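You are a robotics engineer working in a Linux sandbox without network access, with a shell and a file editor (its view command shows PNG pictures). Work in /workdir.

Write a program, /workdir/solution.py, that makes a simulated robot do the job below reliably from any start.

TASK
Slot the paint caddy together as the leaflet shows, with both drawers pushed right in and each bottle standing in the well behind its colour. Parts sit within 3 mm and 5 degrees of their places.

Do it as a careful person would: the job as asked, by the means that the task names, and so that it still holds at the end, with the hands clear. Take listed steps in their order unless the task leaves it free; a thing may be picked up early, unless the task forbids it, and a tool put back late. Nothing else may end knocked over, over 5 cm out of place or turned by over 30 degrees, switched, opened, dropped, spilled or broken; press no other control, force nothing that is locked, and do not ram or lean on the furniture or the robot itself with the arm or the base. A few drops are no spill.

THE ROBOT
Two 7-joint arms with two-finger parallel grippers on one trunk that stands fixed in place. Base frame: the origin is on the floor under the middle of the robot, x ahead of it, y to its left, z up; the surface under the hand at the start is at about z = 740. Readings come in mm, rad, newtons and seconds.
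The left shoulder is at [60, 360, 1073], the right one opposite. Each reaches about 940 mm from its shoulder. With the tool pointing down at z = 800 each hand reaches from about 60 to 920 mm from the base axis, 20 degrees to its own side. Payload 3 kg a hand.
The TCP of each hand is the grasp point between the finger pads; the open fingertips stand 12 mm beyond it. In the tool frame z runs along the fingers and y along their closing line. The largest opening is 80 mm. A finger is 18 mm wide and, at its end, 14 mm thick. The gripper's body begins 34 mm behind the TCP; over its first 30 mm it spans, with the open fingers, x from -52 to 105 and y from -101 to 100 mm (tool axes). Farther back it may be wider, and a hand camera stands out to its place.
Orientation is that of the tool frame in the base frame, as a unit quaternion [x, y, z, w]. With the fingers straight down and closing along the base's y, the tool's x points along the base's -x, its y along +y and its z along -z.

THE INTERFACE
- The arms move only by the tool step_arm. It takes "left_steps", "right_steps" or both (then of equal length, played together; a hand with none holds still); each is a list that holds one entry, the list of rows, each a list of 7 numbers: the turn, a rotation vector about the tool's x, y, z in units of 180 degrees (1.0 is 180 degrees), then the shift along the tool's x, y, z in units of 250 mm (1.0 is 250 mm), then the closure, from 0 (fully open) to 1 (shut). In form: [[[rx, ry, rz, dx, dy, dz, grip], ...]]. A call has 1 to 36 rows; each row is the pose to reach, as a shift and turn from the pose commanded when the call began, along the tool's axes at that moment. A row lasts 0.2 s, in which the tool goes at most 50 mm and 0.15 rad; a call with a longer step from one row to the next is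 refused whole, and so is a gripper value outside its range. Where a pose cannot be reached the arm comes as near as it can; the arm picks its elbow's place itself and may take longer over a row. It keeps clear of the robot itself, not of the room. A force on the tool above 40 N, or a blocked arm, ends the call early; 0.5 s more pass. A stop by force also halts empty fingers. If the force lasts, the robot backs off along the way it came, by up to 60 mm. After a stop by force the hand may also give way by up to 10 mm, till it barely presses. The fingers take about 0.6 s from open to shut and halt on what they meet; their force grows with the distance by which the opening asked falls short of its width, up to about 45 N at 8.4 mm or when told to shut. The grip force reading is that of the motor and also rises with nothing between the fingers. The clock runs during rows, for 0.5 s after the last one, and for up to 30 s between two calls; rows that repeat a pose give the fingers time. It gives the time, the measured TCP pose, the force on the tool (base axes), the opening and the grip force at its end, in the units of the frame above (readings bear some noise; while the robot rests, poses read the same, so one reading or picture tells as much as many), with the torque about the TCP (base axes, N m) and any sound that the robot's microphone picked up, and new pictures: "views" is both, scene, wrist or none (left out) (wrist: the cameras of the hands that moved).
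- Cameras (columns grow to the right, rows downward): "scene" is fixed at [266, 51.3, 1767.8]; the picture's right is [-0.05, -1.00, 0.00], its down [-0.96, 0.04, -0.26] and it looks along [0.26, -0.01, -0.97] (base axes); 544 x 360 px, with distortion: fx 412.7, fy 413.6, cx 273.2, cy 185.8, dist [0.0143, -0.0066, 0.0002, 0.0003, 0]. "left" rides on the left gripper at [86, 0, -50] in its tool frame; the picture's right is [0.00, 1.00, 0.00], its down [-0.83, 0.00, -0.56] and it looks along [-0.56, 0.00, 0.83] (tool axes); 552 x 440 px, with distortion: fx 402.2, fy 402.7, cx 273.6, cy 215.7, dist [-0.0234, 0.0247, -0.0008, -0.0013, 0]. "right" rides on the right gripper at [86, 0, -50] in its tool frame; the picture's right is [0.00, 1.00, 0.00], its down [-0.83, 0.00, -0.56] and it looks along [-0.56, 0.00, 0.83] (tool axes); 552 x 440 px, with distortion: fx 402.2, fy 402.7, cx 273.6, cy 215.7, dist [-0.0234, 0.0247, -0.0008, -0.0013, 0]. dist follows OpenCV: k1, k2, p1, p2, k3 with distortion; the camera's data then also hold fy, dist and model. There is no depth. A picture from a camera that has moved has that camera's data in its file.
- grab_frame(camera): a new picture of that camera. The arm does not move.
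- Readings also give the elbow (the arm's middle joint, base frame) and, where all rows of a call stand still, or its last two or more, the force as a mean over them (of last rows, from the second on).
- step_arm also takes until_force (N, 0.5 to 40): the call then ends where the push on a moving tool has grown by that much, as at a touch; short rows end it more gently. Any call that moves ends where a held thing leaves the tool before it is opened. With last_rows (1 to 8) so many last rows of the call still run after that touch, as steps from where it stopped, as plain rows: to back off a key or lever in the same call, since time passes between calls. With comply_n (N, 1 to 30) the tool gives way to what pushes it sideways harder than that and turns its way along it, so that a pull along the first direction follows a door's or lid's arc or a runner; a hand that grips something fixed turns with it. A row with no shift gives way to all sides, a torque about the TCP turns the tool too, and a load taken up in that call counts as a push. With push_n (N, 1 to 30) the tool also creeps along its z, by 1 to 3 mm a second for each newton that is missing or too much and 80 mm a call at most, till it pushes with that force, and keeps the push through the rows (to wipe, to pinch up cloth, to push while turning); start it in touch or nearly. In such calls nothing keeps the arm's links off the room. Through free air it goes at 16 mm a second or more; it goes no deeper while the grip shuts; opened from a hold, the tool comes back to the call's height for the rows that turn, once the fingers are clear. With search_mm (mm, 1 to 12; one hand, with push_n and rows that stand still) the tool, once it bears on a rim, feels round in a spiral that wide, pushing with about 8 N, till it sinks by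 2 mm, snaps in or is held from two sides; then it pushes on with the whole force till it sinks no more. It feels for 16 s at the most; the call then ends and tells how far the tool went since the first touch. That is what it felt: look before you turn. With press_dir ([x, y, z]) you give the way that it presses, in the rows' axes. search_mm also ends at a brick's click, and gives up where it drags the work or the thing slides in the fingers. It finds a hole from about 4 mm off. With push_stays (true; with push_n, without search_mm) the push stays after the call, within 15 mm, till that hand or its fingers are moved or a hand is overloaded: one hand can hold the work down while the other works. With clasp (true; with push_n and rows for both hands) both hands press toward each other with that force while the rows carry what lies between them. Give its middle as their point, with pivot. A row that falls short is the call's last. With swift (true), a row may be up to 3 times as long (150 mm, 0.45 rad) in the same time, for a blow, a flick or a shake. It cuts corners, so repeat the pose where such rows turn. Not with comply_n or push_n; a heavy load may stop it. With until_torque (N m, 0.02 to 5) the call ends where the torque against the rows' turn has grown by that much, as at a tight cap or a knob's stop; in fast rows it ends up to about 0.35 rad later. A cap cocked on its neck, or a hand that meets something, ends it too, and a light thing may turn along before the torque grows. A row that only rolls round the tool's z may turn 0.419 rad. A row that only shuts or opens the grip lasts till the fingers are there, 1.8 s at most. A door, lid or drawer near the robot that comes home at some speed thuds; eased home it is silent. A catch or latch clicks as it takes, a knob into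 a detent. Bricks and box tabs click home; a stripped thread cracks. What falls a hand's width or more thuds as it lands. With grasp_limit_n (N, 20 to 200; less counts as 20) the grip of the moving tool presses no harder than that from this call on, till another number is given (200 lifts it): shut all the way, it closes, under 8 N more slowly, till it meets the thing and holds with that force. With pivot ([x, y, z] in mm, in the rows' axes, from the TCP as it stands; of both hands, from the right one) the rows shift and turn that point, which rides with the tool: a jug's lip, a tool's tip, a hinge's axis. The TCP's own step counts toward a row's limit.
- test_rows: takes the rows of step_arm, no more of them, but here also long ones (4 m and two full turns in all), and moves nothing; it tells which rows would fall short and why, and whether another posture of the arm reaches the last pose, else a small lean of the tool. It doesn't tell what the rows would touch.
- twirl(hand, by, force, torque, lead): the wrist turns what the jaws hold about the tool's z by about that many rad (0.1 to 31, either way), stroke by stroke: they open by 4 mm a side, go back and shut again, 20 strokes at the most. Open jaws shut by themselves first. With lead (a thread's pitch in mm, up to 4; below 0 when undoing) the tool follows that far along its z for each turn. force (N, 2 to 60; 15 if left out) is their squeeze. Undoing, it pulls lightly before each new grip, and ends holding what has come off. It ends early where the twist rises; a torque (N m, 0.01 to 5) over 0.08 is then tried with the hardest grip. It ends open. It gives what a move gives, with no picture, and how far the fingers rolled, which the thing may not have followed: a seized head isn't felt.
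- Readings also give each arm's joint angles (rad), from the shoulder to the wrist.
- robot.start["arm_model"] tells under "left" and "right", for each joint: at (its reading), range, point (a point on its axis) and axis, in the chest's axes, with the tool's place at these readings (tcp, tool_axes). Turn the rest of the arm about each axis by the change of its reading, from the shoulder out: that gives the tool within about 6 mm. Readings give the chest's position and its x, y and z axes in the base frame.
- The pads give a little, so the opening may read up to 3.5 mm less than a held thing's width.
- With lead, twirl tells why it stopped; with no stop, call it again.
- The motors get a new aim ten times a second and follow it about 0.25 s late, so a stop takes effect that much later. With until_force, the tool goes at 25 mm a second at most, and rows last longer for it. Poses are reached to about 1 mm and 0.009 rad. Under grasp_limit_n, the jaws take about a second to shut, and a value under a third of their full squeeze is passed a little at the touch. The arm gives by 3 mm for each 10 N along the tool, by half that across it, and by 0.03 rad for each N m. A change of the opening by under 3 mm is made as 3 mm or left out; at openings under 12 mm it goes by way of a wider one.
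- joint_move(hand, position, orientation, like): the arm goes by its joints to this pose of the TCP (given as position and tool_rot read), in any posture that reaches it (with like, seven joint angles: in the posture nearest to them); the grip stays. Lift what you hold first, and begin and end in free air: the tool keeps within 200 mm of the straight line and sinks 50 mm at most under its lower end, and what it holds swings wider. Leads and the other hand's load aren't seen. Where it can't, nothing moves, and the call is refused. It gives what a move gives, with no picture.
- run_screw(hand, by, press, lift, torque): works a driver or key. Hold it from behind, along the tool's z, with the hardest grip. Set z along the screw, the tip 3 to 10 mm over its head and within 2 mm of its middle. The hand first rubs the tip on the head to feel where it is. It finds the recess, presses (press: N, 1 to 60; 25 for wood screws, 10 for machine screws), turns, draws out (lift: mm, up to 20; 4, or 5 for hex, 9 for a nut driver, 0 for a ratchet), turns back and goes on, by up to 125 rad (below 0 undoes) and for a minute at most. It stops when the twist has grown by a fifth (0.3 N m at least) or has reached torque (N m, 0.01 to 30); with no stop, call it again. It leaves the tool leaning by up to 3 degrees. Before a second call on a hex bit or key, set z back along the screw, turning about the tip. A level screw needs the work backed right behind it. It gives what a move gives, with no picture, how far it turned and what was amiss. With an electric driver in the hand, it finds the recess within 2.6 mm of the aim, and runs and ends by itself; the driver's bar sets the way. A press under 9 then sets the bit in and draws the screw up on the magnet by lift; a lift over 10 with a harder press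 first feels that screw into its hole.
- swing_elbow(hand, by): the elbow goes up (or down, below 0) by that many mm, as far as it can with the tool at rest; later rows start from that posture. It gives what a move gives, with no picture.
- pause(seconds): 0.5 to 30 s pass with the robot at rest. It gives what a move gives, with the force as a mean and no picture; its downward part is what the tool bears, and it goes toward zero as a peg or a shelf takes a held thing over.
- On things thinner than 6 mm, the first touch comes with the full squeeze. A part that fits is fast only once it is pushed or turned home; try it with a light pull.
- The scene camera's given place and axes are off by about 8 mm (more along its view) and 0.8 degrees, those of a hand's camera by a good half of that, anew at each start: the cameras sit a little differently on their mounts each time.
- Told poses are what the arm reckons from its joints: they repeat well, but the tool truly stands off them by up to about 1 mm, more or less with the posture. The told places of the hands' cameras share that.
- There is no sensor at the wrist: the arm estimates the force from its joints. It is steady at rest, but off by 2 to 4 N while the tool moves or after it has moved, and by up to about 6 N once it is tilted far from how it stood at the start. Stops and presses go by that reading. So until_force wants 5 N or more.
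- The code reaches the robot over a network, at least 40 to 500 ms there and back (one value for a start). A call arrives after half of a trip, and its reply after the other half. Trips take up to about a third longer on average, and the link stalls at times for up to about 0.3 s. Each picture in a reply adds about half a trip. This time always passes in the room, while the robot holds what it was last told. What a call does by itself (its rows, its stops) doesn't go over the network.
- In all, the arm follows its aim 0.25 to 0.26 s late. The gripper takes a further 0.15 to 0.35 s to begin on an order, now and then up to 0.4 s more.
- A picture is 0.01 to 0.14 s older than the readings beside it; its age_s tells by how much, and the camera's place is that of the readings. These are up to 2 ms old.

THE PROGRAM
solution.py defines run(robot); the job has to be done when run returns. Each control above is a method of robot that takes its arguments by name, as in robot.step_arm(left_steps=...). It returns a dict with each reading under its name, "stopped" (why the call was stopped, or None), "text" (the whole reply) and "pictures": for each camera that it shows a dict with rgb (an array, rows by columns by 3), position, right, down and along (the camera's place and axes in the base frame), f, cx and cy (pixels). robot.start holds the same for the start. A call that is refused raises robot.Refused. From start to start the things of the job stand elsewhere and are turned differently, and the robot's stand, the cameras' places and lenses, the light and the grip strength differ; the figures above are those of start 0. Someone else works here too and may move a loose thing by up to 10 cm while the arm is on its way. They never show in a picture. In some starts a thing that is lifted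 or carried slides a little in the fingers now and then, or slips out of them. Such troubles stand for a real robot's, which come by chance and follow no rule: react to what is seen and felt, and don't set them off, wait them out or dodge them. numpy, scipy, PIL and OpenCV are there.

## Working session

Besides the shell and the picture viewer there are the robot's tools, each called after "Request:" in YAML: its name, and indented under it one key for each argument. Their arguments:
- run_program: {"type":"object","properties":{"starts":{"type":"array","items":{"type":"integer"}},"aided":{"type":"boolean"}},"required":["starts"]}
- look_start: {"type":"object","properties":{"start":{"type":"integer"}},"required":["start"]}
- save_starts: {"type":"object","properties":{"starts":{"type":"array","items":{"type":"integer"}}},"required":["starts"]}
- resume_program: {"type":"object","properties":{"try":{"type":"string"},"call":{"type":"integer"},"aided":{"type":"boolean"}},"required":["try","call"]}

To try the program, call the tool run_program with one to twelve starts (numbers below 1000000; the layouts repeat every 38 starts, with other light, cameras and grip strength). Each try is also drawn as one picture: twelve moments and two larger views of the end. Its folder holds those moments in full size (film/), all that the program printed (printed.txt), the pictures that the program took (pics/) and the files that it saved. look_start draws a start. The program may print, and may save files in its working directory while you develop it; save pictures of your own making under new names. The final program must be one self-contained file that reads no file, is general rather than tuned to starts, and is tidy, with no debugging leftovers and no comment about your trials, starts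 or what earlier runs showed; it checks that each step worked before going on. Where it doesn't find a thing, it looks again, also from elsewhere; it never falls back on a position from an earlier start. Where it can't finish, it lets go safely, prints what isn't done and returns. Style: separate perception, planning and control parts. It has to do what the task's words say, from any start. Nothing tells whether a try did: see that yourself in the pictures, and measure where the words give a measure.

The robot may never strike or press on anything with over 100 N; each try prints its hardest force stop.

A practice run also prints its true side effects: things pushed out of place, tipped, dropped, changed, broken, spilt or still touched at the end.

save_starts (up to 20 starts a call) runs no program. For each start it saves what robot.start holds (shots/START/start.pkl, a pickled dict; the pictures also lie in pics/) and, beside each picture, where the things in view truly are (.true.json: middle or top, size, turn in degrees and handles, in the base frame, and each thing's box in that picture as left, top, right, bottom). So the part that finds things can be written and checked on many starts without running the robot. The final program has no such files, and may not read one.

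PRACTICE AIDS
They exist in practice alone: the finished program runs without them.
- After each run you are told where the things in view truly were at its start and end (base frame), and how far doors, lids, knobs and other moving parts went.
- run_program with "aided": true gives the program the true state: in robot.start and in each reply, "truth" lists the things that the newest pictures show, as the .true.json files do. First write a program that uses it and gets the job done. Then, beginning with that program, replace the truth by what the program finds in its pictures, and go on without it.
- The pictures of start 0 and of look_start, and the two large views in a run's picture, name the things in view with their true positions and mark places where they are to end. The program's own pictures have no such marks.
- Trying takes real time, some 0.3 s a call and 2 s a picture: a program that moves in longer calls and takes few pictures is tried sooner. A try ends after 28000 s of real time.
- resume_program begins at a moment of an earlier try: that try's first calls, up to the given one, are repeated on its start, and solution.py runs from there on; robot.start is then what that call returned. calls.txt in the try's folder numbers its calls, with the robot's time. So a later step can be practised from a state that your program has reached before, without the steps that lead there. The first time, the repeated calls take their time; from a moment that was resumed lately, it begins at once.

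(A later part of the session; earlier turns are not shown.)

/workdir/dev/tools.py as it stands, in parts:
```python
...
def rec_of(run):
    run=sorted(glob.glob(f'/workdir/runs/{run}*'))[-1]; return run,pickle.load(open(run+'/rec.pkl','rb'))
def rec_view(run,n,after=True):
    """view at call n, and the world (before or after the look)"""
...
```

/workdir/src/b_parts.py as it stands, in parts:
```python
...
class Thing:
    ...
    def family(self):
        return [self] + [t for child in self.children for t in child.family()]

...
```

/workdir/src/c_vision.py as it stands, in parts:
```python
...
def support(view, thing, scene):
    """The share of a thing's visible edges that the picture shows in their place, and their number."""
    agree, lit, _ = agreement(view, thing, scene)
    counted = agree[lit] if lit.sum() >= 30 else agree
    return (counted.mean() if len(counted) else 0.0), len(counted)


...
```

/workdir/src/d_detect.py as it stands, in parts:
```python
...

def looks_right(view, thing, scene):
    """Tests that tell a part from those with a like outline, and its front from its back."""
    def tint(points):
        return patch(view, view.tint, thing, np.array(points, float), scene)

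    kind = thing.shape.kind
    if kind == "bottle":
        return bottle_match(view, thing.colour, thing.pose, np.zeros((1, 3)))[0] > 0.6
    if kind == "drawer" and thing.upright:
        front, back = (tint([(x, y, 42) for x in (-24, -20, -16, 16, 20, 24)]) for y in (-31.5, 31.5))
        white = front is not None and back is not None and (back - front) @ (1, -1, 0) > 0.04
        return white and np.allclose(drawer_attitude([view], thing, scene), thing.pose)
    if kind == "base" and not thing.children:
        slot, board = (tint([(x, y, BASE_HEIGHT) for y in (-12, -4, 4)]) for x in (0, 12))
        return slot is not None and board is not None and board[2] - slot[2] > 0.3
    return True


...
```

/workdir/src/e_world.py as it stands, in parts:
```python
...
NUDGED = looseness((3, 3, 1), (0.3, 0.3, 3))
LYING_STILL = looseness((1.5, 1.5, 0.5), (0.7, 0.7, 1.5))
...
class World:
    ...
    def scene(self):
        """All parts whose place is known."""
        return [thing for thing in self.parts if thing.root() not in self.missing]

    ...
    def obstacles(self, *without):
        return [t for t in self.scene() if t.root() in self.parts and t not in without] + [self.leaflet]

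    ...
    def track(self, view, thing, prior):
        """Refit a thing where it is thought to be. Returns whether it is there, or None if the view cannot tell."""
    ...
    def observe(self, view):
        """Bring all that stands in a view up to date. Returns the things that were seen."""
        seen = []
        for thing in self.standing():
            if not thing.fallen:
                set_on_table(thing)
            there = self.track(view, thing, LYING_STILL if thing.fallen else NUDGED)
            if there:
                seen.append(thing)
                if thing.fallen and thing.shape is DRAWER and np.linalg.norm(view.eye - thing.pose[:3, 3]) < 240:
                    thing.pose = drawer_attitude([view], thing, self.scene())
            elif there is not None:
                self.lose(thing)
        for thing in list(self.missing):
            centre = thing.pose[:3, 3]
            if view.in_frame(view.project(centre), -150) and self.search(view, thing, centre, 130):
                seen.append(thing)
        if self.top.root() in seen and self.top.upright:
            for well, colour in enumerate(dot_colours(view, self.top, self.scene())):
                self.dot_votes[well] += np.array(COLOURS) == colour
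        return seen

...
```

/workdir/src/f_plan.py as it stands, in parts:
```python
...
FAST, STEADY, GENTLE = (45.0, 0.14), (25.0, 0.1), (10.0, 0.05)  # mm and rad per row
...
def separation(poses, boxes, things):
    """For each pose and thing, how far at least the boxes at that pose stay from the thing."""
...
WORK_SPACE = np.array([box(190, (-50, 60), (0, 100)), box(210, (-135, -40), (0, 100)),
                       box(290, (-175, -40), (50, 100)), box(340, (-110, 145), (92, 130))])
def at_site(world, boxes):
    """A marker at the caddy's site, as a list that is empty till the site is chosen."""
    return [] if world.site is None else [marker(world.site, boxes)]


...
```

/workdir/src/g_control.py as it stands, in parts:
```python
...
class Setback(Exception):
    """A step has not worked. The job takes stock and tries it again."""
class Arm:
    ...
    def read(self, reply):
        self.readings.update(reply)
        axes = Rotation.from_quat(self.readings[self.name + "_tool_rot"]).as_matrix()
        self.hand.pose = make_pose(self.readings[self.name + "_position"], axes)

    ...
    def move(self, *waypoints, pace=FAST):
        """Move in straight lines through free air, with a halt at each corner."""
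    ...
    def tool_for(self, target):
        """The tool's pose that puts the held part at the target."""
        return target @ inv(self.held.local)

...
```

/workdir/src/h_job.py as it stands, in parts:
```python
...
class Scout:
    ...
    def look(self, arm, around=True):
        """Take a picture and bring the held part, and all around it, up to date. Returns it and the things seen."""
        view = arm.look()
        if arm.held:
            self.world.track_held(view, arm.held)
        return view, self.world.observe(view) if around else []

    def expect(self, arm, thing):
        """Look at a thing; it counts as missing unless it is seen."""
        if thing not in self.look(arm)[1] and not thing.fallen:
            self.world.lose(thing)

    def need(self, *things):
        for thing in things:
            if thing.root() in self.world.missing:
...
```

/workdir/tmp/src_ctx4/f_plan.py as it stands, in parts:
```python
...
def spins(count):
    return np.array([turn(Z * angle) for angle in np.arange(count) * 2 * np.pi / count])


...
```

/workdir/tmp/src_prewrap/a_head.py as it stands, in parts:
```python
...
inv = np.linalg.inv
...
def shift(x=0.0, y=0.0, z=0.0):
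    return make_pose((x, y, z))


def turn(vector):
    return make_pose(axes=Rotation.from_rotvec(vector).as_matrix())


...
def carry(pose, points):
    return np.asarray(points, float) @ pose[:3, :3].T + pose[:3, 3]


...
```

View /workdir/tmp/a.png

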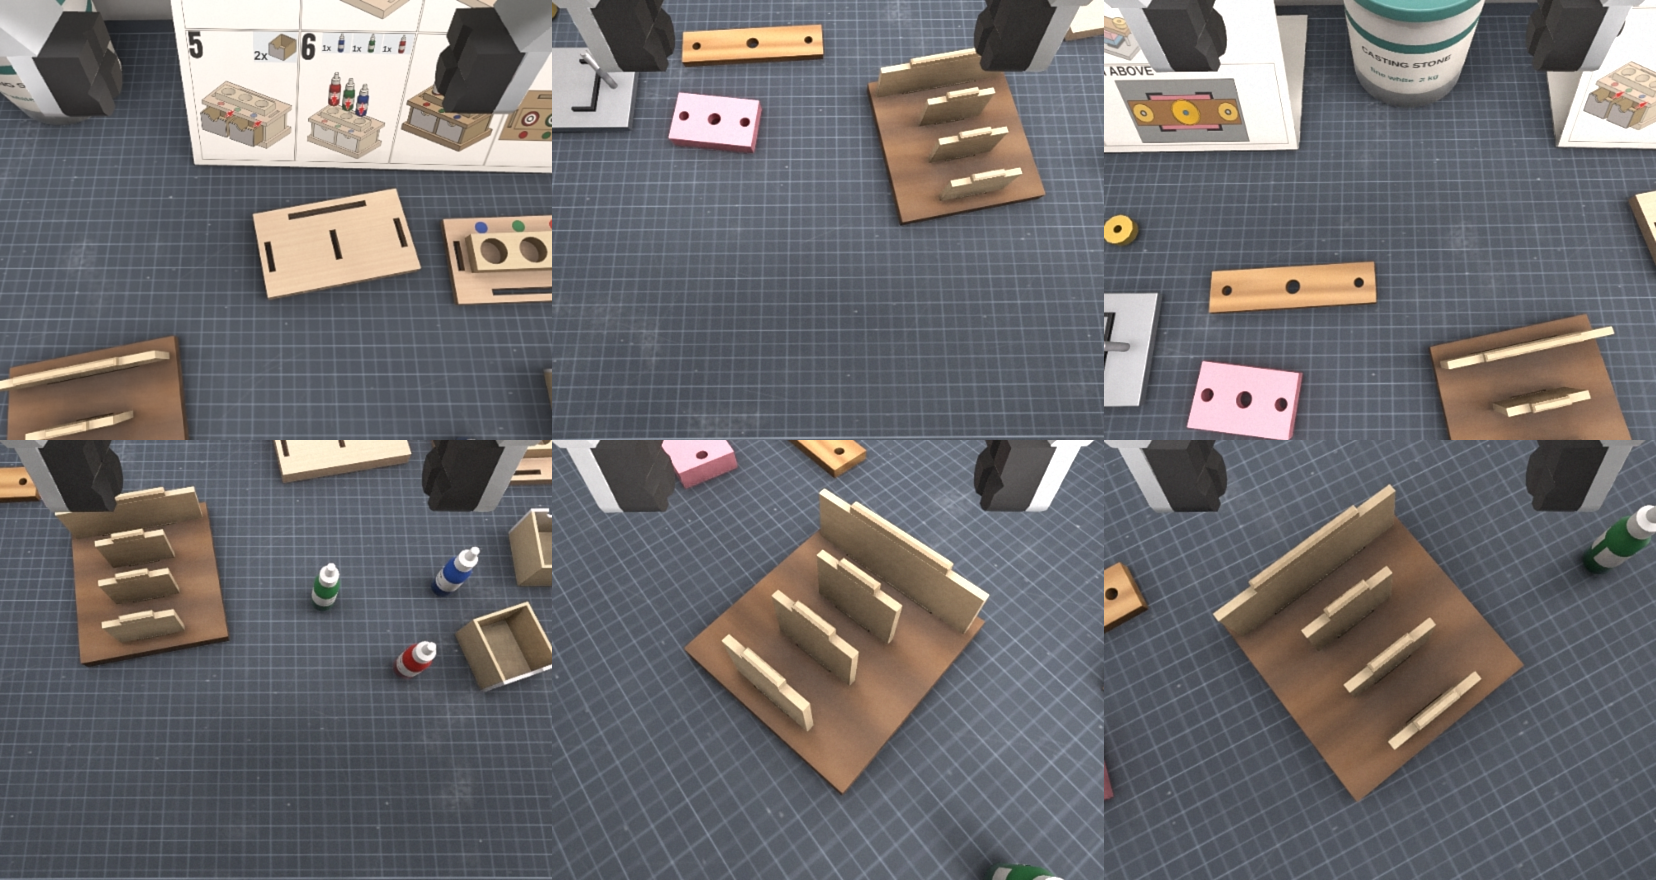

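```bash
cd /workdir && cat src/f_plan.py | sed -n 1,330p
```

```text
# ======================================================================================
# Planning
# ======================================================================================

DOWN = turn(Y * np.pi)
CAMERA_AXIS = unit((-0.56, 0, 0.83))
OPEN = 80.0
FAST, STEADY, GENTLE = (45.0, 0.14), (25.0, 0.1), (10.0, 0.05)  # mm and rad per row
TRAVEL_LEVEL = TABLE + 90
BLOCKED = 6.0  # the cost of having to move a loose part out of the way


def tool_pose(point, yaw, pitch=0.0):
    """Fingers down with the camera facing yaw; with pitch they lean the way that it faces."""
    return shift(*point) @ turn(Z * yaw) @ turn(-Y * pitch) @ DOWN


def view_pose(point, distance, yaw, pitch):
    """The tool's pose at which its camera looks at a point from this far."""
    axes = tool_pose((0, 0, 0), yaw, pitch)
    return shift(*(point - carry(axes, CAMERA_PLACE + distance * CAMERA_AXIS))) @ axes


def swing_and_yaw(pose):
    """A tool's attitude as a lean from the vertical (a rotation vector) and a turn about the vertical."""
    swing = unit(np.cross(-Z, pose[:3, 2])) * np.arccos(np.clip(-pose[2, 2], -1, 1))
    return swing, yaw_of(turn(-swing) @ pose @ DOWN)


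def hand_boxes(opening):
    body = [box(46, 204, (-66, -34)), box(66, 204, (-100, -66)), box((-52, -23), 36, (-78, -42))]
    camera = [box((72, 108), 32, (-78, -44)), box((23, 100), 32, (-110, -70))]
    wrist = [box(96, 96, (-155, -100)), box(260, 260, (-290, -155))]
    return np.concatenate([finger_boxes(opening), body, camera, wrist])


def separation(poses, boxes, things):
    """For each pose and thing, how far at least the boxes at that pose stay from the thing."""
    middles, halves = boxes.mean(1), (boxes[:, 1] - boxes[:, 0]) / 2
    result = np.zeros((len(poses), len(things)))
    for k, thing in enumerate(things):
        theirs, relative = thing.shape.boxes, inv(thing.pose) @ poses
        own = relative[:, :3, :3].swapaxes(1, 2)
        # Gaps are measured across the faces of both, and across the thing's upright edges.
        ways = np.hstack([own, np.broadcast_to(np.eye(3), own.shape), unit(np.cross(own + 1e-6 * X, Z))]).swapaxes(1, 2)
        apart = ((middles @ own + relative[:, None, :3, 3]) @ ways)[:, :, None] - (theirs.mean(1) @ ways)[:, None]
        their_extents = (theirs[:, 1] - theirs[:, 0]) / 2 @ np.abs(ways)
        extents = (halves @ np.abs(own @ ways))[:, :, None] + their_extents[:, None]
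        result[:, k] = (np.abs(apart) - extents).max(3).min((1, 2))
    return result


def marker(pose, boxes):
    """A stand-in obstacle, for the other hand or for room that has to stay free."""
    return Thing("marker", Shape("marker", boxes), pose)


def raised(pose, boxes, level=TRAVEL_LEVEL):
    return shift(z=max(0.0, level - lowest(pose, boxes))) @ pose


def backed_off(tool, distance):
    """The tool's pose, drawn back as nearly upward as the plane of its pads allows."""
    across = tool[:3, 1]
    return shift(*distance * unit(Z - across[2] * across)) @ tool


class Reach:
    """What one arm can reach, worked out from its build with the elbow up."""

    def __init__(self, model, chest):
        points = np.array(model["point"])
        wrist = (points[5] - model["tcp"]) @ np.transpose(model["tool_axes"])
        self.shoulder = carry(chest, points[1])
        self.side = np.sign(self.shoulder[1])
        self.upper, self.lower = np.linalg.norm(points[[3, 5]] - points[[1, 3]], axis=1)
        self.crank = np.arccos(abs(unit(points[5] - points[3]) @ model["axis"][4]))
        self.offset, self.length = np.hypot(*wrist[:2]), -wrist[2]
        rolls = np.array(model["range"][6]) * -np.dot(model["axis"][6], model["tool_axes"][2])
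        self.roll_middle, self.roll_span = rolls.mean(), np.ptp(rolls) / 2

    def azimuth(self, point):
        return np.arctan2(point[1] - self.shoulder[1], point[0] - self.shoulder[0])

    def posture(self, poses):
        """For each pose: the arm's stretch (1 is straight), and the wrist's roll, height and backward bend."""
        axis = poses[:, :3, 2]
        flange = poses[:, :3, 3] - self.length * axis - self.shoulder
        forearm = ahead = unit(flange * (1, 1, 0))
        for _ in range(3):
            # The wrist's centre lies off the tool's axis, back along the forearm; "ahead" decides where they align.
            guide = forearm + 0.25 * ahead
            back = unit(axis * (guide * axis).sum(1, keepdims=True) - guide)
            wrist = flange + self.offset * back
            span, outward = np.linalg.norm(wrist, axis=1, keepdims=True), unit(wrist)
            cosine = (span ** 2 + self.lower ** 2 - self.upper ** 2) / (2 * span * self.lower)
            dip = np.arccos(np.clip(cosine, -1, 1)) + self.crank
            forearm = np.cos(dip) * outward + np.sin(dip) * unit(outward * outward[:, 2:] - Z)
        roll = np.arctan2((back * poses[:, :3, 1]).sum(1), (back * poses[:, :3, 0]).sum(1))
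        lean = np.linalg.norm(axis[:, :2], axis=1)
        bend = lean * (axis * unit(ahead - forearm * (forearm * ahead).sum(1, keepdims=True))).sum(1)
        # A wrist that is bent backward may hang below the tool's axis.
        height = self.shoulder[2] + np.where(bend > 0.04, flange[:, 2] - self.offset * lean, wrist[:, 2])
        return span[:, 0] / (self.upper + self.lower), wrap(roll - self.roll_middle), height, bend

    def strain(self, poses):
        """A cost for each pose: 0 where it is easy to reach, infinite where it is out of reach."""
        stretch, roll, height, bend = self.posture(poses)
        across = -self.side * poses[:, 1, 3]
        shares = np.array([(stretch - 0.9) / 0.096, (0.52 - stretch) / 0.14, (across - 100) / 160,
                           (np.abs(roll) - self.roll_span + rad(40)) / rad(33),
                           (TABLE + 150 - height) / 48, (bend - 0.05) / 0.15])
        return np.where(shares.max(0) > 1, np.inf, 2 * (np.maximum(shares, 0) ** 3).sum(0))

    def drawn_in(self, pose, by):
        return shift(*by * unit((self.shoulder - pose[:3, 3]) * (1, 1, 0))) @ pose

    def within(self, pose):
        """The pose, drawn in toward the shoulder as far as it takes for the arm to be long enough."""
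        poses = np.array([self.drawn_in(pose, by) for by in range(0, 60, 3)])
        return poses[np.argmax(self.posture(poses)[0] < 0.997)]

    def line(self, start, end, pace=FAST):
        """Poses along the straight way to the end, turning the way that the wrist can."""
        (swing, yaw), (end_swing, end_yaw) = swing_and_yaw(start), swing_and_yaw(end)
        rolls = self.posture(np.array([start, end]))[1]
        likely = self.azimuth(end[:3, 3]) - self.azimuth(start[:3, 3]) + rolls[1] - rolls[0]
        spin, way = likely + wrap(end_yaw - yaw - likely), (end - start)[:3, 3]
        count = int(max(np.linalg.norm(way) / pace[0], (abs(spin) + np.linalg.norm(end_swing - swing)) / pace[1])) + 1
        return [shift(*start[:3, 3] + s * way) @ turn(swing + s * (end_swing - swing))
                @ tool_pose((0, 0, 0), yaw + s * spin) for s in np.arange(1, count + 1) / count]


def plan_travel(reach, start, end, boxes, obstacles):
    """Waypoints from start to end: up, across above all that stands on the table, and down."""
    options = []
    for rise, inward in sorted(itertools.product((0, 25, 50, 85, 130, 200), (0, 80, 160)), key=sum):
        a, b = (raised(pose, boxes, TRAVEL_LEVEL + rise) for pose in (start, end))
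        way = [a, reach.drawn_in(a, inward), reach.drawn_in(b, inward), b] if inward else [a, b]
        poses = np.array([a] + [p for leg in zip(way, way[1:]) for p in reach.line(*leg, (15, 0.1))])
        apart = separation(poses, boxes, obstacles).min(1, initial=99)
        room = np.minimum(apart, lowest(poses, boxes) - TRAVEL_LEVEL + 25)
        unreachable = np.isinf(reach.strain(poses[1:])).mean()
        options.append((min(room.min(), 15) - 30 * unreachable, way + [end]))
        if options[-1][0] >= 15:
            break
    return max(options, key=lambda option: option[0])[1]


def plan_view(arm, world, point, distance, yaw, pitch):
    """A free, reachable pose that is as like the wanted view of the point as can be, and its cost."""
    changes = np.array(list(itertools.product((0, 50, 100, 170), rad(np.arange(-90, 91, 15)), rad((-15, 0, 15)))))
    poses = np.array([view_pose(point, distance + d, yaw + y, pitch + p) for d, y, p in changes])
    boxes = arm.boxes()
    apart = separation(poses, boxes, world.obstacles()).min(1, initial=99)
    free = (apart > 25) & (lowest(poses, boxes) > TRAVEL_LEVEL + 10)
    costs = np.where(free, np.abs(changes) @ (0.01, 1.5, 2.0) + arm.reach.strain(poses), np.inf)
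    return poses[costs.argmin()], costs.min()


@dataclass(eq=False)
class Grasp:
    """A way to hold a part: the tool's pose in the part's frame, the width between the pads, and a cost."""
    pose: np.ndarray
    width: float
    opening: float
    cost: float = 0.0


def leaning_grasps(point, yaw, width, opening, pitches, cost=0.0):
    """Grasps that lean about the closing line, with the fingertips no lower than in the upright one."""
    grasps = []
    for pitch in rad(pitches):
        dip = 10 * abs(np.sin(pitch)) + 12 * (np.cos(pitch) - 1)
        grasps.append(Grasp(shift(z=dip) @ tool_pose(point, yaw, pitch), width, opening, cost + abs(pitch) * 2))
    return grasps


def lying_grasps(point, up, across, width, depths):
    """Grasps over a face that is up when the part lies, with the fingertips reaching these depths below it."""
    face = make_pose(point, np.c_[np.cross(across, up), across, up])
    return [Grasp(face @ g.pose, width, g.opening, g.cost) for depth, yaw in itertools.product(depths, (0, np.pi))
            for g in leaning_grasps((0, 0, 12 - depth), yaw, width, min(width + 18, OPEN), LEANS[:5], 4 / depth)]


LEANS = (0, -15, 15, -30, 30, -42, 42)
# Long parts are held off their middle toward the camera, which then sees past their end.
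FITTING_GRASPS = {
    SHORT_PANEL: leaning_grasps((0, 0, 14), 0, 6, 24, LEANS),
    BACK_PANEL: [*leaning_grasps((-26, 0, 14), 0, 6, 24, LEANS[:5]),
                 *leaning_grasps((-42, 0, 14), 0, 6, 24, LEANS[:4], 0.3)],
    TOP: [g for side, x in itertools.product((1, -1), (19, 40)) for g in leaning_grasps(
        (-side * x, WELL_Y, 22), (1 - side) * np.pi / 2, 36, 56, (0, -15, 15, -30), (x - 19) / 50)],
    DRAWER: [Grasp(tool_pose((0, -21, 36), -np.pi / 2, rad(-15)), 58, 76)],
    BOTTLE: leaning_grasps((0, 0, 49), 0, 24, 48, (0, -15, 15)) + leaning_grasps((0, 0, 49), 0, 24, 48, (-30, 30), 1.0),
}
MOVING_GRASPS = {
    SHORT_PANEL: FITTING_GRASPS[SHORT_PANEL],
    BACK_PANEL: [g for x in (-26, -42) for g in leaning_grasps((x, 0, 14), 0, 6, 24, LEANS, -(26 + x) / 50)],
    TOP: [g for x, yaw in itertools.product((-45, -19, 19, 45), (0, np.pi)) for g in leaning_grasps(
        (x, WELL_Y, 22), yaw, 36, 56, LEANS, abs(x) / 50)],
    DRAWER: [g for yaw, width in ((-90, 58), (90, 58), (0, 66), (180, 66)) for g in leaning_grasps(
        (0, 0, 40), rad(yaw), width, min(width + 18, OPEN), LEANS, (width - 58) / 16)],
    BOTTLE: leaning_grasps((0, 0, 49), 0, 24, 48, LEANS) + [
        g for yaw in rad((0, 5, 10)) for g in leaning_grasps((0, 0, 46), yaw, 24, 40, (-52, -60), 1.0)],
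}
RESCUE_GRASPS = {
    SHORT_PANEL: [*(g for z, across, width in ((0, X, 66), (12, X, 66), (0, Z, 60))
                    for g in lying_grasps((0, 3, z), Y, across, width, (4.4, 7, 12))),
                  *lying_grasps((33, 0, 0), X, Y, 6, (18,))],
    BACK_PANEL: [*(g for x, width in ((0, 60), (28, 60), (56, 44))
                   for g in lying_grasps((x, 3, 0), Y, Z, width, (4.4, 7, 12))),
                 *lying_grasps((69, 0, 0), X, Y, 6, (18,))],
    DRAWER: [g for up, across in itertools.product((X, -X, Y, -Y, -Z), (X, Y, Z)) if not up @ across
             for g in lying_grasps(21 * Z + up * (29, 33, 21), up, across, across @ (58, 66, 42), (16,))],
    BOTTLE: [g for z in (18, 10) for g in lying_grasps((12, 0, z), X, Y, 24, (21.5, 18))],
}


def alike(poses, shape):
    """For each pose of a part, all those in which it looks the same."""
    return np.array(poses)[:, None] @ shape.symmetry


def crowding(world, poses, boxes, obstacles):
    """A cost for how close the boxes come to things at each pose, and which loose parts are in their way."""
    apart = separation(poses, boxes, obstacles)
    loose = np.array([world.is_loose(thing) for thing in obstacles])
    blocked = apart < np.where(loose, 5, 1)
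    costs = np.where(blocked, np.where(loose, BLOCKED, np.inf), 0.6 * np.clip(1 - apart / 15, 0, 1) ** 2).sum(1)
    return costs, blocked


def blockers(world, poses, boxes, obstacles):
    return [thing for thing, hit in zip(obstacles, crowding(world, poses, boxes, obstacles)[1].any(0)) if hit]


def hand_costs(arm, world, poses, opening, obstacles):
    """The cost of bringing the open hand down to each of the poses (in an array of any shape)."""
    flat, boxes = poses.reshape(-1, 4, 4), hand_boxes(opening)
    costs = np.maximum(arm.reach.strain(flat), arm.reach.strain(shift(z=80) @ flat))
    costs[lowest(flat, boxes) < TABLE + 1.5] = np.inf
    possible = np.isfinite(costs)
    if possible.any():
        costs[possible] += crowding(world, flat[possible], boxes, obstacles)[0]
    return costs.reshape(poses.shape[:-2])


def pick_costs(arms, world, thing, poses, grasps, obstacles):
    """For each pose of a part, the cost of the best way to take it there."""
    poses = alike(poses, thing.shape)
    return np.min([hand_costs(arm, world, poses @ grasp.pose, grasp.opening, obstacles).min(1) + grasp.cost
                   for arm, grasp in itertools.product(arms, grasps)], axis=0)


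@dataclass
class Transfer:
    """How a part gets from one place to another. Its pose at each end is the one of its alike poses that suits.

    If the other hand takes it over at the goal, that is the onward transfer.
    """
    cost: float
    arm: object = None
    grasp: Grasp = None
    source: np.ndarray = None
    goal: np.ndarray = None
    onward: object = None

    def legs(self):
        return [self] if self.onward is None else [self, self.onward]


def plan_transfers(arms, world, thing, sources, goals, grasps, goal_costs=0.0):
    """For each source, the cheapest way to carry the thing from there to one of the goals."""
    sources, goals, obstacles = alike(sources, thing.shape), alike(goals, thing.shape), world.obstacles(thing)
    best = [Transfer(np.inf)] * len(sources)
    for arm, grasp in itertools.product(arms, grasps) if len(goals) else ():
        picks = hand_costs(arm, world, sources @ grasp.pose, grasp.opening, obstacles) + grasp.cost
        if (picks.min(1) < [transfer.cost for transfer in best]).any():
            places = hand_costs(arm, world, goals @ grasp.pose, grasp.opening, obstacles)
            places += np.reshape(goal_costs, (-1, 1))
            index = np.unravel_index(places.argmin(), places.shape)
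            for k, costs in enumerate(picks + places[index]):
                if costs.min() < best[k].cost:
                    best[k] = Transfer(costs.min(), arm, grasp, sources[k, costs.argmin()], goals[index])
    return best


# The room that the caddy takes up, and that the hand needs before it to put the drawers in.
WORK_SPACE = np.array([box(190, (-50, 60), (0, 100)), box(210, (-135, -40), (0, 100)),
                       box(290, (-175, -40), (50, 100)), box(340, (-110, 145), (92, 130))])


def at_site(world, boxes):
    """A marker at the caddy's site, as a list that is empty till the site is chosen."""
    return [] if world.site is None else [marker(world.site, boxes)]


def free_spots(world, thing, keep_out, count=40):
    """Roomy places on the mat near a part, in several turns each, and a cost for each."""
    points = FLOOR_PLAN[::5, ::5].reshape(-1, 3)
    points = points[(np.abs(points[:, 1]) < 380) & (points[:, 0] > 330)]
    radius = np.linalg.norm(thing.shape.corners[:, :2], axis=1).max()
    poses, column = np.array([shift(*point) for point in points]), np.array([box(1, 1, (0, 60))])
    obstacles = [*world.obstacles(thing), *keep_out, *at_site(world, WORK_SPACE)]
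    room = np.minimum(separation(poses, column, obstacles).min(1), world.room(points) - 20) - radius
    costs = np.linalg.norm(points - thing.pose[:3, 3], axis=1) / 200 + 3 * np.clip(1 - room / 70, 0, 1) ** 2
    order = [k for k in costs.argsort() if room[k] > 12]
    chosen = order[:count // 2] + order[count // 2::6][:count // 2]
    turns = spins(1 if thing.shape is BOTTLE else 12)
    return (poses[chosen][:, None] @ turns).reshape(-1, 4, 4), np.repeat(costs[chosen], len(turns))


def resting_places(arms, world, thing, keep_out=()):
    """Where a part can wait for its turn, and a cost for each: a panel in the holder, any other on the mat."""
    if thing.shape.kind == "panel":
        slots = world.holder.pose @ np.reshape(world.empty_places(thing, world.holder), (-1, 4, 4))
        return slots, crowding(world, slots, thing.shape.boxes, world.obstacles(thing, world.holder))[0]
    spots, costs = free_spots(world, thing, keep_out)
    obstacles = world.obstacles(thing) + at_site(world, CADDY.boxes)
    picks = pick_costs(arms, world, thing, spots, FITTING_GRASPS[thing.shape][:1], obstacles)
    return spots, costs + np.minimum(picks, 4)


def plan_parking(arms, world, thing, keep_out=(), goals=None):
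    """How to set a loose part down elsewhere: out of the way, or where it can be taken on to one of the goals."""
    spots, costs = resting_places(arms, world, thing, keep_out)
    if goals is not None:
        onward = plan_transfers(arms, world, thing, spots, goals, FITTING_GRASPS[thing.shape])
        costs = costs + [transfer.cost for transfer in onward]
```

```bash
cd /workdir && sed -n 330,700p src/f_plan.py
```

```text
        costs = costs + [transfer.cost for transfer in onward]
    return plan_transfers(arms, world, thing, [thing.pose], spots, MOVING_GRASPS[thing.shape], costs)[0]


def is_hemmed_in(arms, world, thing):
    """Whether the finished caddy would keep the hands from a part that they can take now."""
    grasps, obstacles = MOVING_GRASPS[thing.shape], world.obstacles(thing)
    now, later = (pick_costs(arms, world, thing, [thing.pose], grasps, obstacles + extra)[0]
                  for extra in ([], at_site(world, CADDY.boxes)))
    return later > now + 3


def best_goal(arm, world, thing, grasp, goals, goal_costs):
    """The goal that is cheapest for a part held in this way, and its cost."""
    goals = alike(goals, thing.shape)
    if not goals.size:
        return None, np.inf
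    costs = hand_costs(arm, world, goals @ grasp.pose, grasp.opening, world.obstacles(thing))
    costs += np.reshape(goal_costs, (len(goals), -1))
    return goals.reshape(-1, 4, 4)[costs.argmin()], costs.min()


def plan_laying_down(arm, world):
    """A pose for the held part just above a free spot, in whatever way it hangs from fingers that point down."""
    spots, costs = free_spots(world, arm.held, ())
    tools = (spots[:, None] @ spins(4) @ DOWN @ shift(*-arm.held.local[:3, 3])).reshape(-1, 4, 4)
    tools[:, 2, 3] += TABLE + 2 - lowest(tools, arm.boxes())
    costs = np.repeat(costs, 4) + hand_costs(arm, world, tools, arm.grasp.opening, world.obstacles())
    return (tools[costs.argmin()] if len(costs) else arm.pose) @ arm.held.local


STAND_OFF = 160.0
MEETINGS = np.array(list(itertools.product((430, 500, 570), rad((0, -25, 25)), rad((0, -20, -40)), rad((0, -15, 15)))))
MEETING_POSES = np.array([shift(x, 0, TABLE + 260) @ turn(Z * yaw) @ turn(Y * pitch) @ turn(X * roll)
                          for x, yaw, pitch, roll in MEETINGS])


def plan_meeting(giver, taker, given, taken):
    """Where a part goes from one hand to the other, given both tools' poses in its frame, and the cost."""
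    down, across = unit(given[:3, 2] + taken[:3, 2]), taker.reach.side * unit(given[:3, 2] - taken[:3, 2])
    poses = MEETING_POSES @ inv(make_pose((given + taken)[:3, 3] / 2, np.c_[np.cross(down, across), across, -down]))
    costs = 0.5 * np.abs(MEETINGS[:, 1:]).sum(1)
    for arm, tool in ((giver, given), (taker, taken)):
        costs = costs + np.maximum(arm.reach.strain(poses @ tool), arm.reach.strain(poses @ tool @ shift(z=-STAND_OFF)))
        costs[lowest(poses @ tool, hand_boxes(OPEN)) < TABLE + 170] = np.inf
    return poses[costs.argmin()], costs.min()


def rescue_picks(arm, world, thing, count=16):
    """The cheapest ways for a hand to pick up a part as it lies."""
    sources, obstacles, picks = alike([thing.pose], thing.shape)[0], world.obstacles(thing), []
    for grasp in RESCUE_GRASPS.get(thing.shape, []):
        for source in sources[(sources @ grasp.pose)[:, 2, 2] < -0.6]:
            way = np.array([backed_off(source @ grasp.pose, distance) for distance in (0, 15, 30)])
            cost = hand_costs(arm, world, way, grasp.opening, obstacles).max() + grasp.cost + abs(way[0, 2, 1])
            picks.append(Transfer(cost, arm, grasp, source))
    return sorted((pick for pick in picks if np.isfinite(pick.cost)), key=lambda pick: pick.cost)[:count]


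def rightings(thing):
    """For a panel that leans on its tab: poses that closing fingers can tip it to, and the wider grasps for that."""
    pose, foot = max(alike([thing.pose], thing.shape)[0], key=lambda p: p[2, 2]), shift(z=-(PANEL_HEIGHT + TAB) / 2)
    for share in (0.5, 1.0) if thing.shape.kind == "panel" and pose[2, 2] > 0.8 else ():
        tipped = pose @ foot @ turn(-X * share * np.arctan2(pose[2, 1], pose[2, 2])) @ inv(foot)
        sway = thing.shape.mismatch(pose, tipped)
        yield tipped, [replace(grasp, opening=min(18 + 2 * sway, OPEN), cost=grasp.cost + 1 + sway / 20)
                       for grasp in MOVING_GRASPS[thing.shape]]


def plan_rescue(arms, world, thing):
    """How a fallen part is stood up again: by one hand if it can, or else by handing it to the other."""
    goals, goal_costs = resting_places(arms, world, thing)
    grasps, symmetry = MOVING_GRASPS[thing.shape], thing.shape.symmetry
    best = min((plan_transfers(arms, world, thing, [source], goals, ways, goal_costs)[0]
                for source, ways in [(thing.pose, grasps), *rightings(thing)]), key=lambda plan: plan.cost)
    for giver, taker in (arms, arms[::-1]):
        places = [(grasp, *best_goal(taker, world, thing, grasp, goals, goal_costs)) for grasp in grasps]
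        for pick, (grasp, goal, place_cost) in itertools.product(rescue_picks(giver, world, thing), places):
            cost = 2 + pick.cost + place_cost + grasp.cost
            giving = [marker(pick.grasp.pose, hand_boxes(pick.grasp.opening))]
            for flip in symmetry[np.abs(symmetry[:, :3, :3] @ grasp.pose[:3, 2] @ pick.grasp.pose[:3, 2] + 0.2) < 0.35]:
                way = np.array([flip @ grasp.pose @ shift(z=-distance) for distance in (0, 25, 50)])
                if cost < best.cost and (room := separation(way, hand_boxes(grasp.opening), giving).min()) > 4:
                    meeting, strain = plan_meeting(giver, taker, pick.grasp.pose, way[0])
                    if (total := cost + strain + 5 / room) < best.cost:
                        onward = Transfer(place_cost, taker, grasp, meeting @ flip, goal)
                        best = Transfer(total, giver, pick.grasp, pick.source, meeting, onward)
    return best


@dataclass
class Drag:
    """How a part that cannot be taken where it lies is pushed along the table with the fingertips."""
    cost: float
    arm: object = None
    opening: float = 0.0
    start: np.ndarray = None
    way: np.ndarray = None


HOOK_GAP = 5.0


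def hooks(thing):
    """Ways to set the fingertips behind a face or an edge: the push's direction, the opening and the tool's poses."""
    level_axis = thing.pose[:3, np.abs(thing.pose[2, :3]).argmin()]
    frames = turn(Z * np.arctan2(level_axis[1], level_axis[0])) @ spins(8)
    sides = [(frame, 4) for frame in frames[::2]] + [(frame, 2) for frame in frames[1::2] if thing.fallen]
    for points, (frame, count) in itertools.product(carry(thing.pose, thing.shape.corners).reshape(-1, 8, 3), sides):
        points = carry(inv(frame), points)
        face = points[points[:, 0].argsort()[:count]]
        levels = [z for z in (TABLE + 1.6, TABLE + BASE_HEIGHT + 1.6, face[:, 2].min() + 2) if z < face[:, 2].mean()]
        for yaws, opening in (((0, 180), np.clip(np.ptp(face[:, 1]) - 40, 0, 70)), ((-90, 90), 0.0)):
            tips, poses = corners(finger_boxes(opening)[::3]), []
            for z, yaw, lean in itertools.product(levels, rad(yaws), rad((0, -14, 14, -28, 28, -40, 40))):
                tool = tool_pose((0, 0, 0), yaw, lean)
                x = face[:, 0].min() - HOOK_GAP - carry(tool, tips)[:, 0].max()
                poses.append(frame @ shift(x, face[:, 1].mean(), z - carry(tool, tips)[:, 2].min()) @ tool)
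            if poses:
                yield frame[:3, 0], opening, np.array(poses)


def plan_drag(arms, world, thing, onward):
    """The push after which the next step is cheapest; onward gives that step's cost as things then stand."""
    before, obstacles, options = thing.pose, world.obstacles(*thing.family()), []
    loose = np.array([world.is_loose(other) for other in obstacles])
    for (direction, opening, starts), arm in itertools.product(hooks(thing), arms):
        costs = hand_costs(arm, world, starts, opening, obstacles) + 2 * np.arccos(np.clip(-starts[:, 2, 2], -1, 1))
        costs[separation(starts, hand_boxes(opening), thing.family()).min(1) < 1.5] = np.inf
        for distance in (20, 35, 55, 75, 100):
            ends = shift(*(distance + HOOK_GAP) * direction) @ starts
            costs = np.maximum(costs, hand_costs(arm, world, ends, opening, obstacles))
            swept = np.array([shift(*share * distance * direction) @ before for share in np.linspace(0, 1, 5)])
            apart = separation(swept, thing.shape.boxes, obstacles)
            struck = (apart < np.minimum(3, apart[0] - 1.5)).any(0)
            room, room_before = (world.room(carry(pose, thing.shape.corners)).min() for pose in swept[[-1, 0]])
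            if np.isinf(costs.min()) or (struck & ~loose).any() or room < min(12, room_before + 1):
                break
            cost = distance / 100 + costs.min() + BLOCKED * struck.sum()
            options.append(Drag(cost, arm, opening, starts[costs.argmin()], distance * direction))
    best, judged = Drag(np.inf), set()
    for drag in sorted(options, key=lambda option: option.cost):
        if drag.cost < best.cost and tuple(drag.way.round()) not in judged:
            judged.add(tuple(drag.way.round()))
            thing.pose = shift(*drag.way) @ before
            drag.cost += onward()
            best = min(best, drag, key=lambda option: option.cost)
    thing.pose = before
    return best


def remoteness(arms, thing):
    """How far a part is from the nearer shoulder."""
    return min(np.linalg.norm(thing.pose[:2, 3] - arm.reach.shoulder[:2]) for arm in arms)


def is_near(thing, others, distance):
    return separation(thing.pose[None], thing.shape.boxes, others).min() < distance


def rescue_cost(arms, world, fallen, pushed):
    """The cost of standing up a fallen part after a push; with no way yet, a high one that falls with the room."""
    costs = []
    for thing in [pushed] if pushed in fallen else fallen:
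        room = np.minimum(separation(thing.pose[None], thing.shape.boxes, world.obstacles(thing)), 80)
        costs.append(min(plan_rescue(arms, world, thing).cost, 30 + 10 * ((1 - room / 80) ** 2).sum()))
    return min(costs) + 2 * (pushed not in fallen)


PUSH_LEAN = rad(-28)


def pushing_pose(x, y):
    """In the caddy's frame: shut fingers lean in under the top, with their leading edge at x, y."""
    return tool_pose((x, y, BASE_HEIGHT + 14), -np.pi / 2, PUSH_LEAN) @ shift(-9, 0, -12)


DRAWER_OUT, DRAWER_LET_GO = shift(0, -78, 1), shift(0, -30, 1)


def drawer_way(side, height):
    """From a drawer's place: its poses as it goes in, one corner first, which leaves more room for error."""
    corner_way = ((26.5, -45, 7), (26.5, -30.5, 7), (30.3, -30.5, 7), (30.5, -29, 0), (29, -24, 0))
    return np.array([shift(side * x, y, height) @ turn(Z * side * rad(yaw)) @ shift(-side * 29, -33)
                     for x, y, yaw in corner_way])


def base_sites(arms, world):
    """Poses for the base, its present one first, and how badly each suits the building for reach and room."""
    sites = np.array([world.base.pose] + [flat_pose(x, y, rad(yaw)) for x, y, yaw in itertools.product(
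        range(380, 721, 20), range(-160, 161, 20), range(-135, -44, 15))])
    outline = np.c_[rectangle(170, 175, 0, -35), np.zeros(4)]
    outline = np.vstack([outline, (outline + np.roll(outline, 1, 0)) / 2, outline.mean(0)])
    room = world.room(outline @ sites[:, :3, :3].swapaxes(1, 2) + sites[:, None, :3, 3]).min(1)
    costs = np.where(room > 10, np.clip(1 - room / 40, 0, 1), np.inf)
    keys = [pushing_pose(x, -60) for x in DRAWER_X] + [tool_pose((0, 0, 100), np.pi / 2)]
    strains = np.array([[arm.reach.strain(sites @ key) for key in keys] for arm in arms])
    costs += np.minimum(strains, 4).sum((0, 1)) + np.where(np.isinf(strains).all(0).any(0), np.inf, 0)
    return sites, costs + crowding(world, sites, WORK_SPACE, world.obstacles(*world.base.family()))[0]


def holder_sites(arms, world):
    """The holder's present pose and some a little off its own place, and how hard its panels are to reach there."""
    holder = world.holder
    offsets = [distance * spin[:3, 0] - world.holder_shift for distance in (18, 34) for spin in spins(12)]
    sites = np.array([shift(*offset) @ holder.pose for offset in (0 * X, *offsets)])
    costs = [pick_costs(arms, world, panel, sites @ panel.local, FITTING_GRASPS[panel.shape], [world.leaflet])
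             for panel in holder.children]
    return sites, np.maximum(np.max(costs, axis=0) - 1, 0)


def slide_paths(start, sites, count):
    """Ways to each site: it turns either way round, and before, while or after it shifts."""
    even = np.linspace(0, 1, count)
    early, late = np.minimum(2 * even, 1), np.maximum(2 * even - 1, 0)
    short = wrap(np.arctan2(sites[:, 1, 0], sites[:, 0, 0]) - yaw_of(start))
    paths = np.tile(np.eye(4), (len(sites), 6, count, 1, 1))
    timings = ((even, even), (early, late), (late, early))
    turnings = (short, short - np.sign(short) * 2 * np.pi)
    for k, (spin, (shifting, turning)) in enumerate(itertools.product(turnings, timings)):
        yaws = yaw_of(start) + spin[:, None] * turning
        paths[:, k, :, :3, :3] = Rotation.from_rotvec(yaws.reshape(-1, 1) * Z).as_matrix().reshape(-1, count, 3, 3)
        paths[:, k, :, :3, 3] = start[:3, 3] + ((sites - start)[:, None, :3, 3] * (1, 1, 0)) * shifting[:, None]
    return paths


@dataclass
class Slide:
    """How the base or the holder is slid along the table by a panel that stands in it."""
    cost: float
    arm: object = None
    grasp: Grasp = None
    path: np.ndarray = None


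def plan_slide(arms, world, handle, sites, costs):
    """The best of the sites and the way there; no arm is named if the first one, the present, does well enough."""
    carrier, count = handle.parent, 25
    obstacles, best = world.obstacles(*carrier.family()), Slide(costs[0] - 1)
    costs = costs + np.linalg.norm((sites - carrier.pose)[:, :2, 3], axis=1) / 400
    chosen = costs.argsort()[:150]
    paths = slide_paths(carrier.pose, sites[chosen], count)
    apart = separation(paths.reshape(-1, 4, 4), carrier.shape.boxes, obstacles).reshape(-1, count, len(obstacles))
    loose = np.array([world.is_loose(thing) for thing in obstacles])
    grazed = (apart < np.minimum(12, apart[:, :1] - 1)).any(1)
    turned = np.abs(wrap(np.diff(np.arctan2(paths[..., 1, 0], paths[..., 0, 0])))).sum(-1)
    totals = (costs[chosen, None] + 0.2 * turned).ravel() + np.where(grazed, np.where(loose, BLOCKED, np.inf), 0).sum(1)
    totals[world.room(paths[..., :3, 3]).min(-1).ravel() < min(90, world.room(carrier.pose[:3, 3]) - 10)] = np.inf
    grasps = [replace(grasp, pose=spin @ grasp.pose) for grasp in MOVING_GRASPS[handle.shape] for spin in spins(2)]
    others = [thing for thing in carrier.family() if thing is not handle]
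    grasps = [g for g in grasps if separation((handle.pose @ g.pose)[None], hand_boxes(g.opening), others).min() > 1]
    for k, arm, grasp in itertools.product(totals.argsort()[:200], arms, grasps):
        if totals[k] + grasp.cost < best.cost:
            path = paths.reshape(-1, count, 4, 4)[k]
            hands = hand_costs(arm, world, path @ handle.local @ grasp.pose, grasp.opening, obstacles)
            if (total := totals[k] + grasp.cost + hands.max()) < best.cost:
                best = Slide(total, arm, grasp, path)
    return best


def misfit(thing, target):
    """How far the corners of a part are from those of its target, across the way that it goes in."""
    errors = carry(inv(target) @ thing.pose, thing.shape.corners) - thing.shape.corners
    return np.abs(errors[:, [0, 2] if thing.shape is DRAWER else [0, 1]]).max()
```

```bash
cd /workdir && cp -r src tmp/src_ctx11 && python - <<'EOF'
import re
def sub(f,a,b):
    s=open(f).read(); assert s.count(a)==1,(f,a,s.count(a)); open(f,'w').write(s.replace(a,b))
sub('src/d_detect.py','''def looks_right(view, thing, scene):
''','''def is_turned_about(view, holder, scene):
    """Whether a view shows the holder the other way round. Little but its end panels tells, so each part has a vote."""
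    before, merits = holder.pose, []
    for holder.pose in before @ spins(2):
        supports = [support(view, member, scene) for member in holder.family()]
        merits.append(np.mean([share for share, count in supports if count >= 14] or 0))
    holder.pose = before
    return merits[1] > max(merits[0] + 0.04, 0.7)


def looks_right(view, thing, scene):
''')
sub('src/d_detect.py','''        return slot is not None and board is not None and board[2] - slot[2] > 0.3
    return True
''','''        return slot is not None and board is not None and board[2] - slot[2] > 0.3
    return kind != "holder" or not is_turned_about(view, thing, scene)
''')
sub('src/e_world.py','''            there = self.track(view, thing, LYING_STILL if thing.fallen else NUDGED)
            if there:
''','''            there = self.track(view, thing, LYING_STILL if thing.fallen else NUDGED)
            if thing is self.holder and is_turned_about(view, thing, self.scene()):
                thing.pose, there = thing.pose @ turn(Z * np.pi), True
            if there:
''')
sub('src/f_plan.py','''    obstacles = [*world.obstacles(thing), *keep_out, *at_site(world, WORK_SPACE)]
''','''    obstacles = [*world.obstacles(thing), *world.missing, *keep_out, *at_site(world, WORK_SPACE)]
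''')
sub('src/h_job.py','''        self.look(arm)
        arm.move(arm.tool_for(shift(z=15) @ goal), pace=GENTLE)
''','''        self.look(arm)
        if separation(goal[None], thing.shape.boxes, self.world.obstacles()).min() < 0:
            raise Setback(f"the place for the {thing.name} is no longer free")
        arm.move(arm.tool_for(shift(z=15) @ goal), pace=GENTLE)
''')
EOF
cat > dev/e57.py <<'EOF'
# holder flip test on all recorded views of runs
exec(open('/workdir/dev/tools.py').read())
def merits(view,holder,scene):
    before,m=holder.pose,[]
    for holder.pose in before@spins(2):
        s=[support(view,x,scene) for x in holder.family()]
        m.append(np.mean([a for a,c in s if c>=14] or 0))
    holder.pose=before; return m
for run in sys.argv[1:]:
  for path in sorted(glob.glob(f'/workdir/runs/{run}*')):
    name=os.path.basename(path); _,rec=rec_of(name); out=[]
    for r in rec['views']:
        if not r[12]: continue
        st=r[13]
        if 0 in st['missing']: continue
        told=r[3]; 
        v,w=None,None
        hp=st['parts'][0][1][:3,3]; loc=carry(inv(told),hp)
        if loc[2]<30 or abs(loc[0]/loc[2])>1.2 or abs(loc[1]/loc[2])>1.1: continue
        v,w=rec_view(name,r[2],True)
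        if w.holder in w.missing: continue
        m=merits(v,w.holder,w.scene())
        out.append((round(m[1]-m[0],2),r[2],round(m[0],2),round(m[1],2),len(w.holder.children)))
    out.sort(reverse=True)
    print(name,len(out),[tuple(map(float,o)) for o in out if o[3]>.6][:4],flush=True)
    rec_of.cache_clear()
EOF
time python dev/e57.py 044 042
```

```text
044_start109 98 [(0.0, 594.0, 1.0, 1.0, 0.0), (0.0, 577.0, 1.0, 1.0, 0.0), (0.0, 464.0, 0.97, 0.97, 0.0), (0.0, 405.0, 1.0, 1.0, 1.0)]
044_start110 34 [(0.08, 101.0, 0.87, 0.94, 1.0), (-0.0, 245.0, 0.78, 0.78, 0.0), (0.0, 139.0, 1.0, 1.0, 0.0), (0.0, 128.0, 1.0, 1.0, 0.0)]
044_start111 45 [(0.05, 334.0, 0.76, 0.82, 0.0), (0.0, 279.0, 1.0, 1.0, 0.0), (0.0, 193.0, 0.94, 0.94, 0.0), (0.0, 138.0, 1.0, 1.0, 2.0)]
044_start112 38 [(0.1, 273.0, 0.88, 0.97, 0.0), (0.0, 268.0, 0.91, 0.91, 0.0), (0.0, 253.0, 0.87, 0.87, 0.0), (0.0, 166.0, 0.94, 0.94, 0.0)]
044_start113 6 [(0.23, 36.0, 0.69, 0.92, 4.0), (0.17, 39.0, 0.77, 0.94, 4.0), (-0.03, 576.0, 0.72, 0.69, 0.0), (-0.03, 574.0, 0.68, 0.65, 0.0)]
044_start114 36 [(0.0, 281.0, 1.0, 1.0, 0.0), (0.0, 277.0, 1.0, 1.0, 0.0), (0.0, 275.0, 1.0, 1.0, 0.0), (0.0, 166.0, 1.0, 1.0, 0.0)]
044_start115 33 [(0.0, 270.0, 0.73, 0.73, 0.0), (0.0, 65.0, 0.96, 0.96, 3.0), (-0.02, 280.0, 0.82, 0.79, 0.0), (-0.06, 146.0, 0.95, 0.89, 0.0)]
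044_start116 21 [(0.0, 267.0, 1.0, 1.0, 0.0), (0.0, 207.0, 1.0, 1.0, 0.0), (0.0, 161.0, 1.0, 1.0, 0.0), (0.0, 153.0, 1.0, 1.0, 0.0)]
044_start117 23 [(0.0, 268.0, 0.61, 0.61, 0.0), (0.0, 254.0, 0.64, 0.64, 0.0), (-0.15, 251.0, 0.94, 0.8, 0.0), (-0.18, 43.0, 0.92, 0.74, 4.0)]
044_start118 33 [(0.0, 278.0, 1.0, 1.0, 0.0), (0.0, 274.0, 1.0, 1.0, 0.0), (0.0, 272.0, 1.0, 1.0, 0.0), (0.0, 270.0, 1.0, 1.0, 0.0)]
044_start119 39 [(0.0, 347.0, 0.96, 0.97, 0.0), (0.0, 340.0, 0.9, 0.9, 0.0), (0.0, 323.0, 0.76, 0.76, 0.0), (0.0, 96.0, 1.0, 1.0, 3.0)]
044_start120 38 [(0.0, 255.0, 0.97, 0.97, 0.0), (0.0, 165.0, 0.97, 0.97, 0.0), (0.0, 161.0, 0.82, 0.82, 0.0), (0.0, 101.0, 0.97, 0.97, 1.0)]
042_start100 41 [(0.15, 52.0, 0.65, 0.79, 3.0), (0.0, 247.0, 0.94, 0.94, 0.0), (0.0, 134.0, 0.97, 0.97, 0.0), (0.0, 100.0, 1.0, 1.0, 1.0)]
042_start101 41 [(0.87, 100.0, 0.0, 0.87, 1.0), (0.0, 141.0, 0.92, 0.92, 0.0), (0.0, 137.0, 0.91, 0.91, 0.0), (0.0, 134.0, 0.96, 0.96, 0.0)]
042_start102 47 [(0.02, 57.0, 0.86, 0.88, 3.0), (0.0, 325.0, 1.0, 1.0, 0.0), (0.0, 308.0, 1.0, 1.0, 0.0), (0.0, 194.0, 0.83, 0.83, 0.0)]
042_start103 41 [(0.03, 68.0, 0.95, 0.97, 3.0), (0.0, 345.0, 1.0, 1.0, 0.0), (0.0, 242.0, 0.97, 0.97, 0.0), (0.0, 230.0, 0.96, 0.96, 0.0)]
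042_start104 34 [(0.0, 104.0, 1.0, 1.0, 1.0), (-0.01, 126.0, 0.69, 0.68, 0.0), (-0.01, 122.0, 0.67, 0.66, 0.0), (-0.02, 124.0, 0.68, 0.66, 0.0)]
042_start105 24 [(0.21, 84.0, 0.79, 1.0, 2.0), (0.03, 78.0, 0.86, 0.9, 2.0), (0.0, 277.0, 1.0, 1.0, 0.0), (0.0, 223.0, 1.0, 1.0, 0.0)]
042_start106 39 [(0.07, 92.0, 0.93, 1.0, 3.0), (0.04, 306.0, 0.71, 0.75, 0.0), (0.03, 190.0, 0.96, 0.99, 0.0), (0.02, 178.0, 0.74, 0.76, 0.0)]
042_start107 23 [(0.0, 151.0, 0.94, 0.94, 0.0), (0.0, 85.0, 1.0, 1.0, 2.0), (0.0, 63.0, 1.0, 1.0, 3.0), (-0.09, 248.0, 1.0, 0.91, 0.0)]
042_start108 41 [(0.14, 103.0, 0.86, 1.0, 2.0), (0.07, 97.0, 0.84, 0.91, 2.0), (0.02, 53.0, 0.95, 0.97, 3.0), (0.0, 356.0, 1.0, 1.0, 0.0)]
042_start88 40 [(0.09, 300.0, 0.78, 0.87, 0.0), (0.05, 108.0, 0.81, 0.86, 3.0), (0.03, 333.0, 0.95, 0.98, 0.0), (0.03, 262.0, 0.95, 0.98, 0.0)]
042_start96 36 [(0.03, 99.0, 0.78, 0.81, 3.0), (0.0, 234.0, 0.85, 0.85, 0.0), (0.0, 222.0, 0.76, 0.76, 0.0), (0.0, 169.0, 0.93, 0.93, 0.0)]
042_start99 38 [(0.07, 307.0, 0.93, 1.0, 0.0), (0.05, 80.0, 0.78, 0.84, 3.0), (0.04, 193.0, 0.96, 1.0, 0.0), (0.02, 75.0, 0.82, 0.84, 3.0)]
real	0m16.485s
user	0m16.095s
sys	0m0.373s
```

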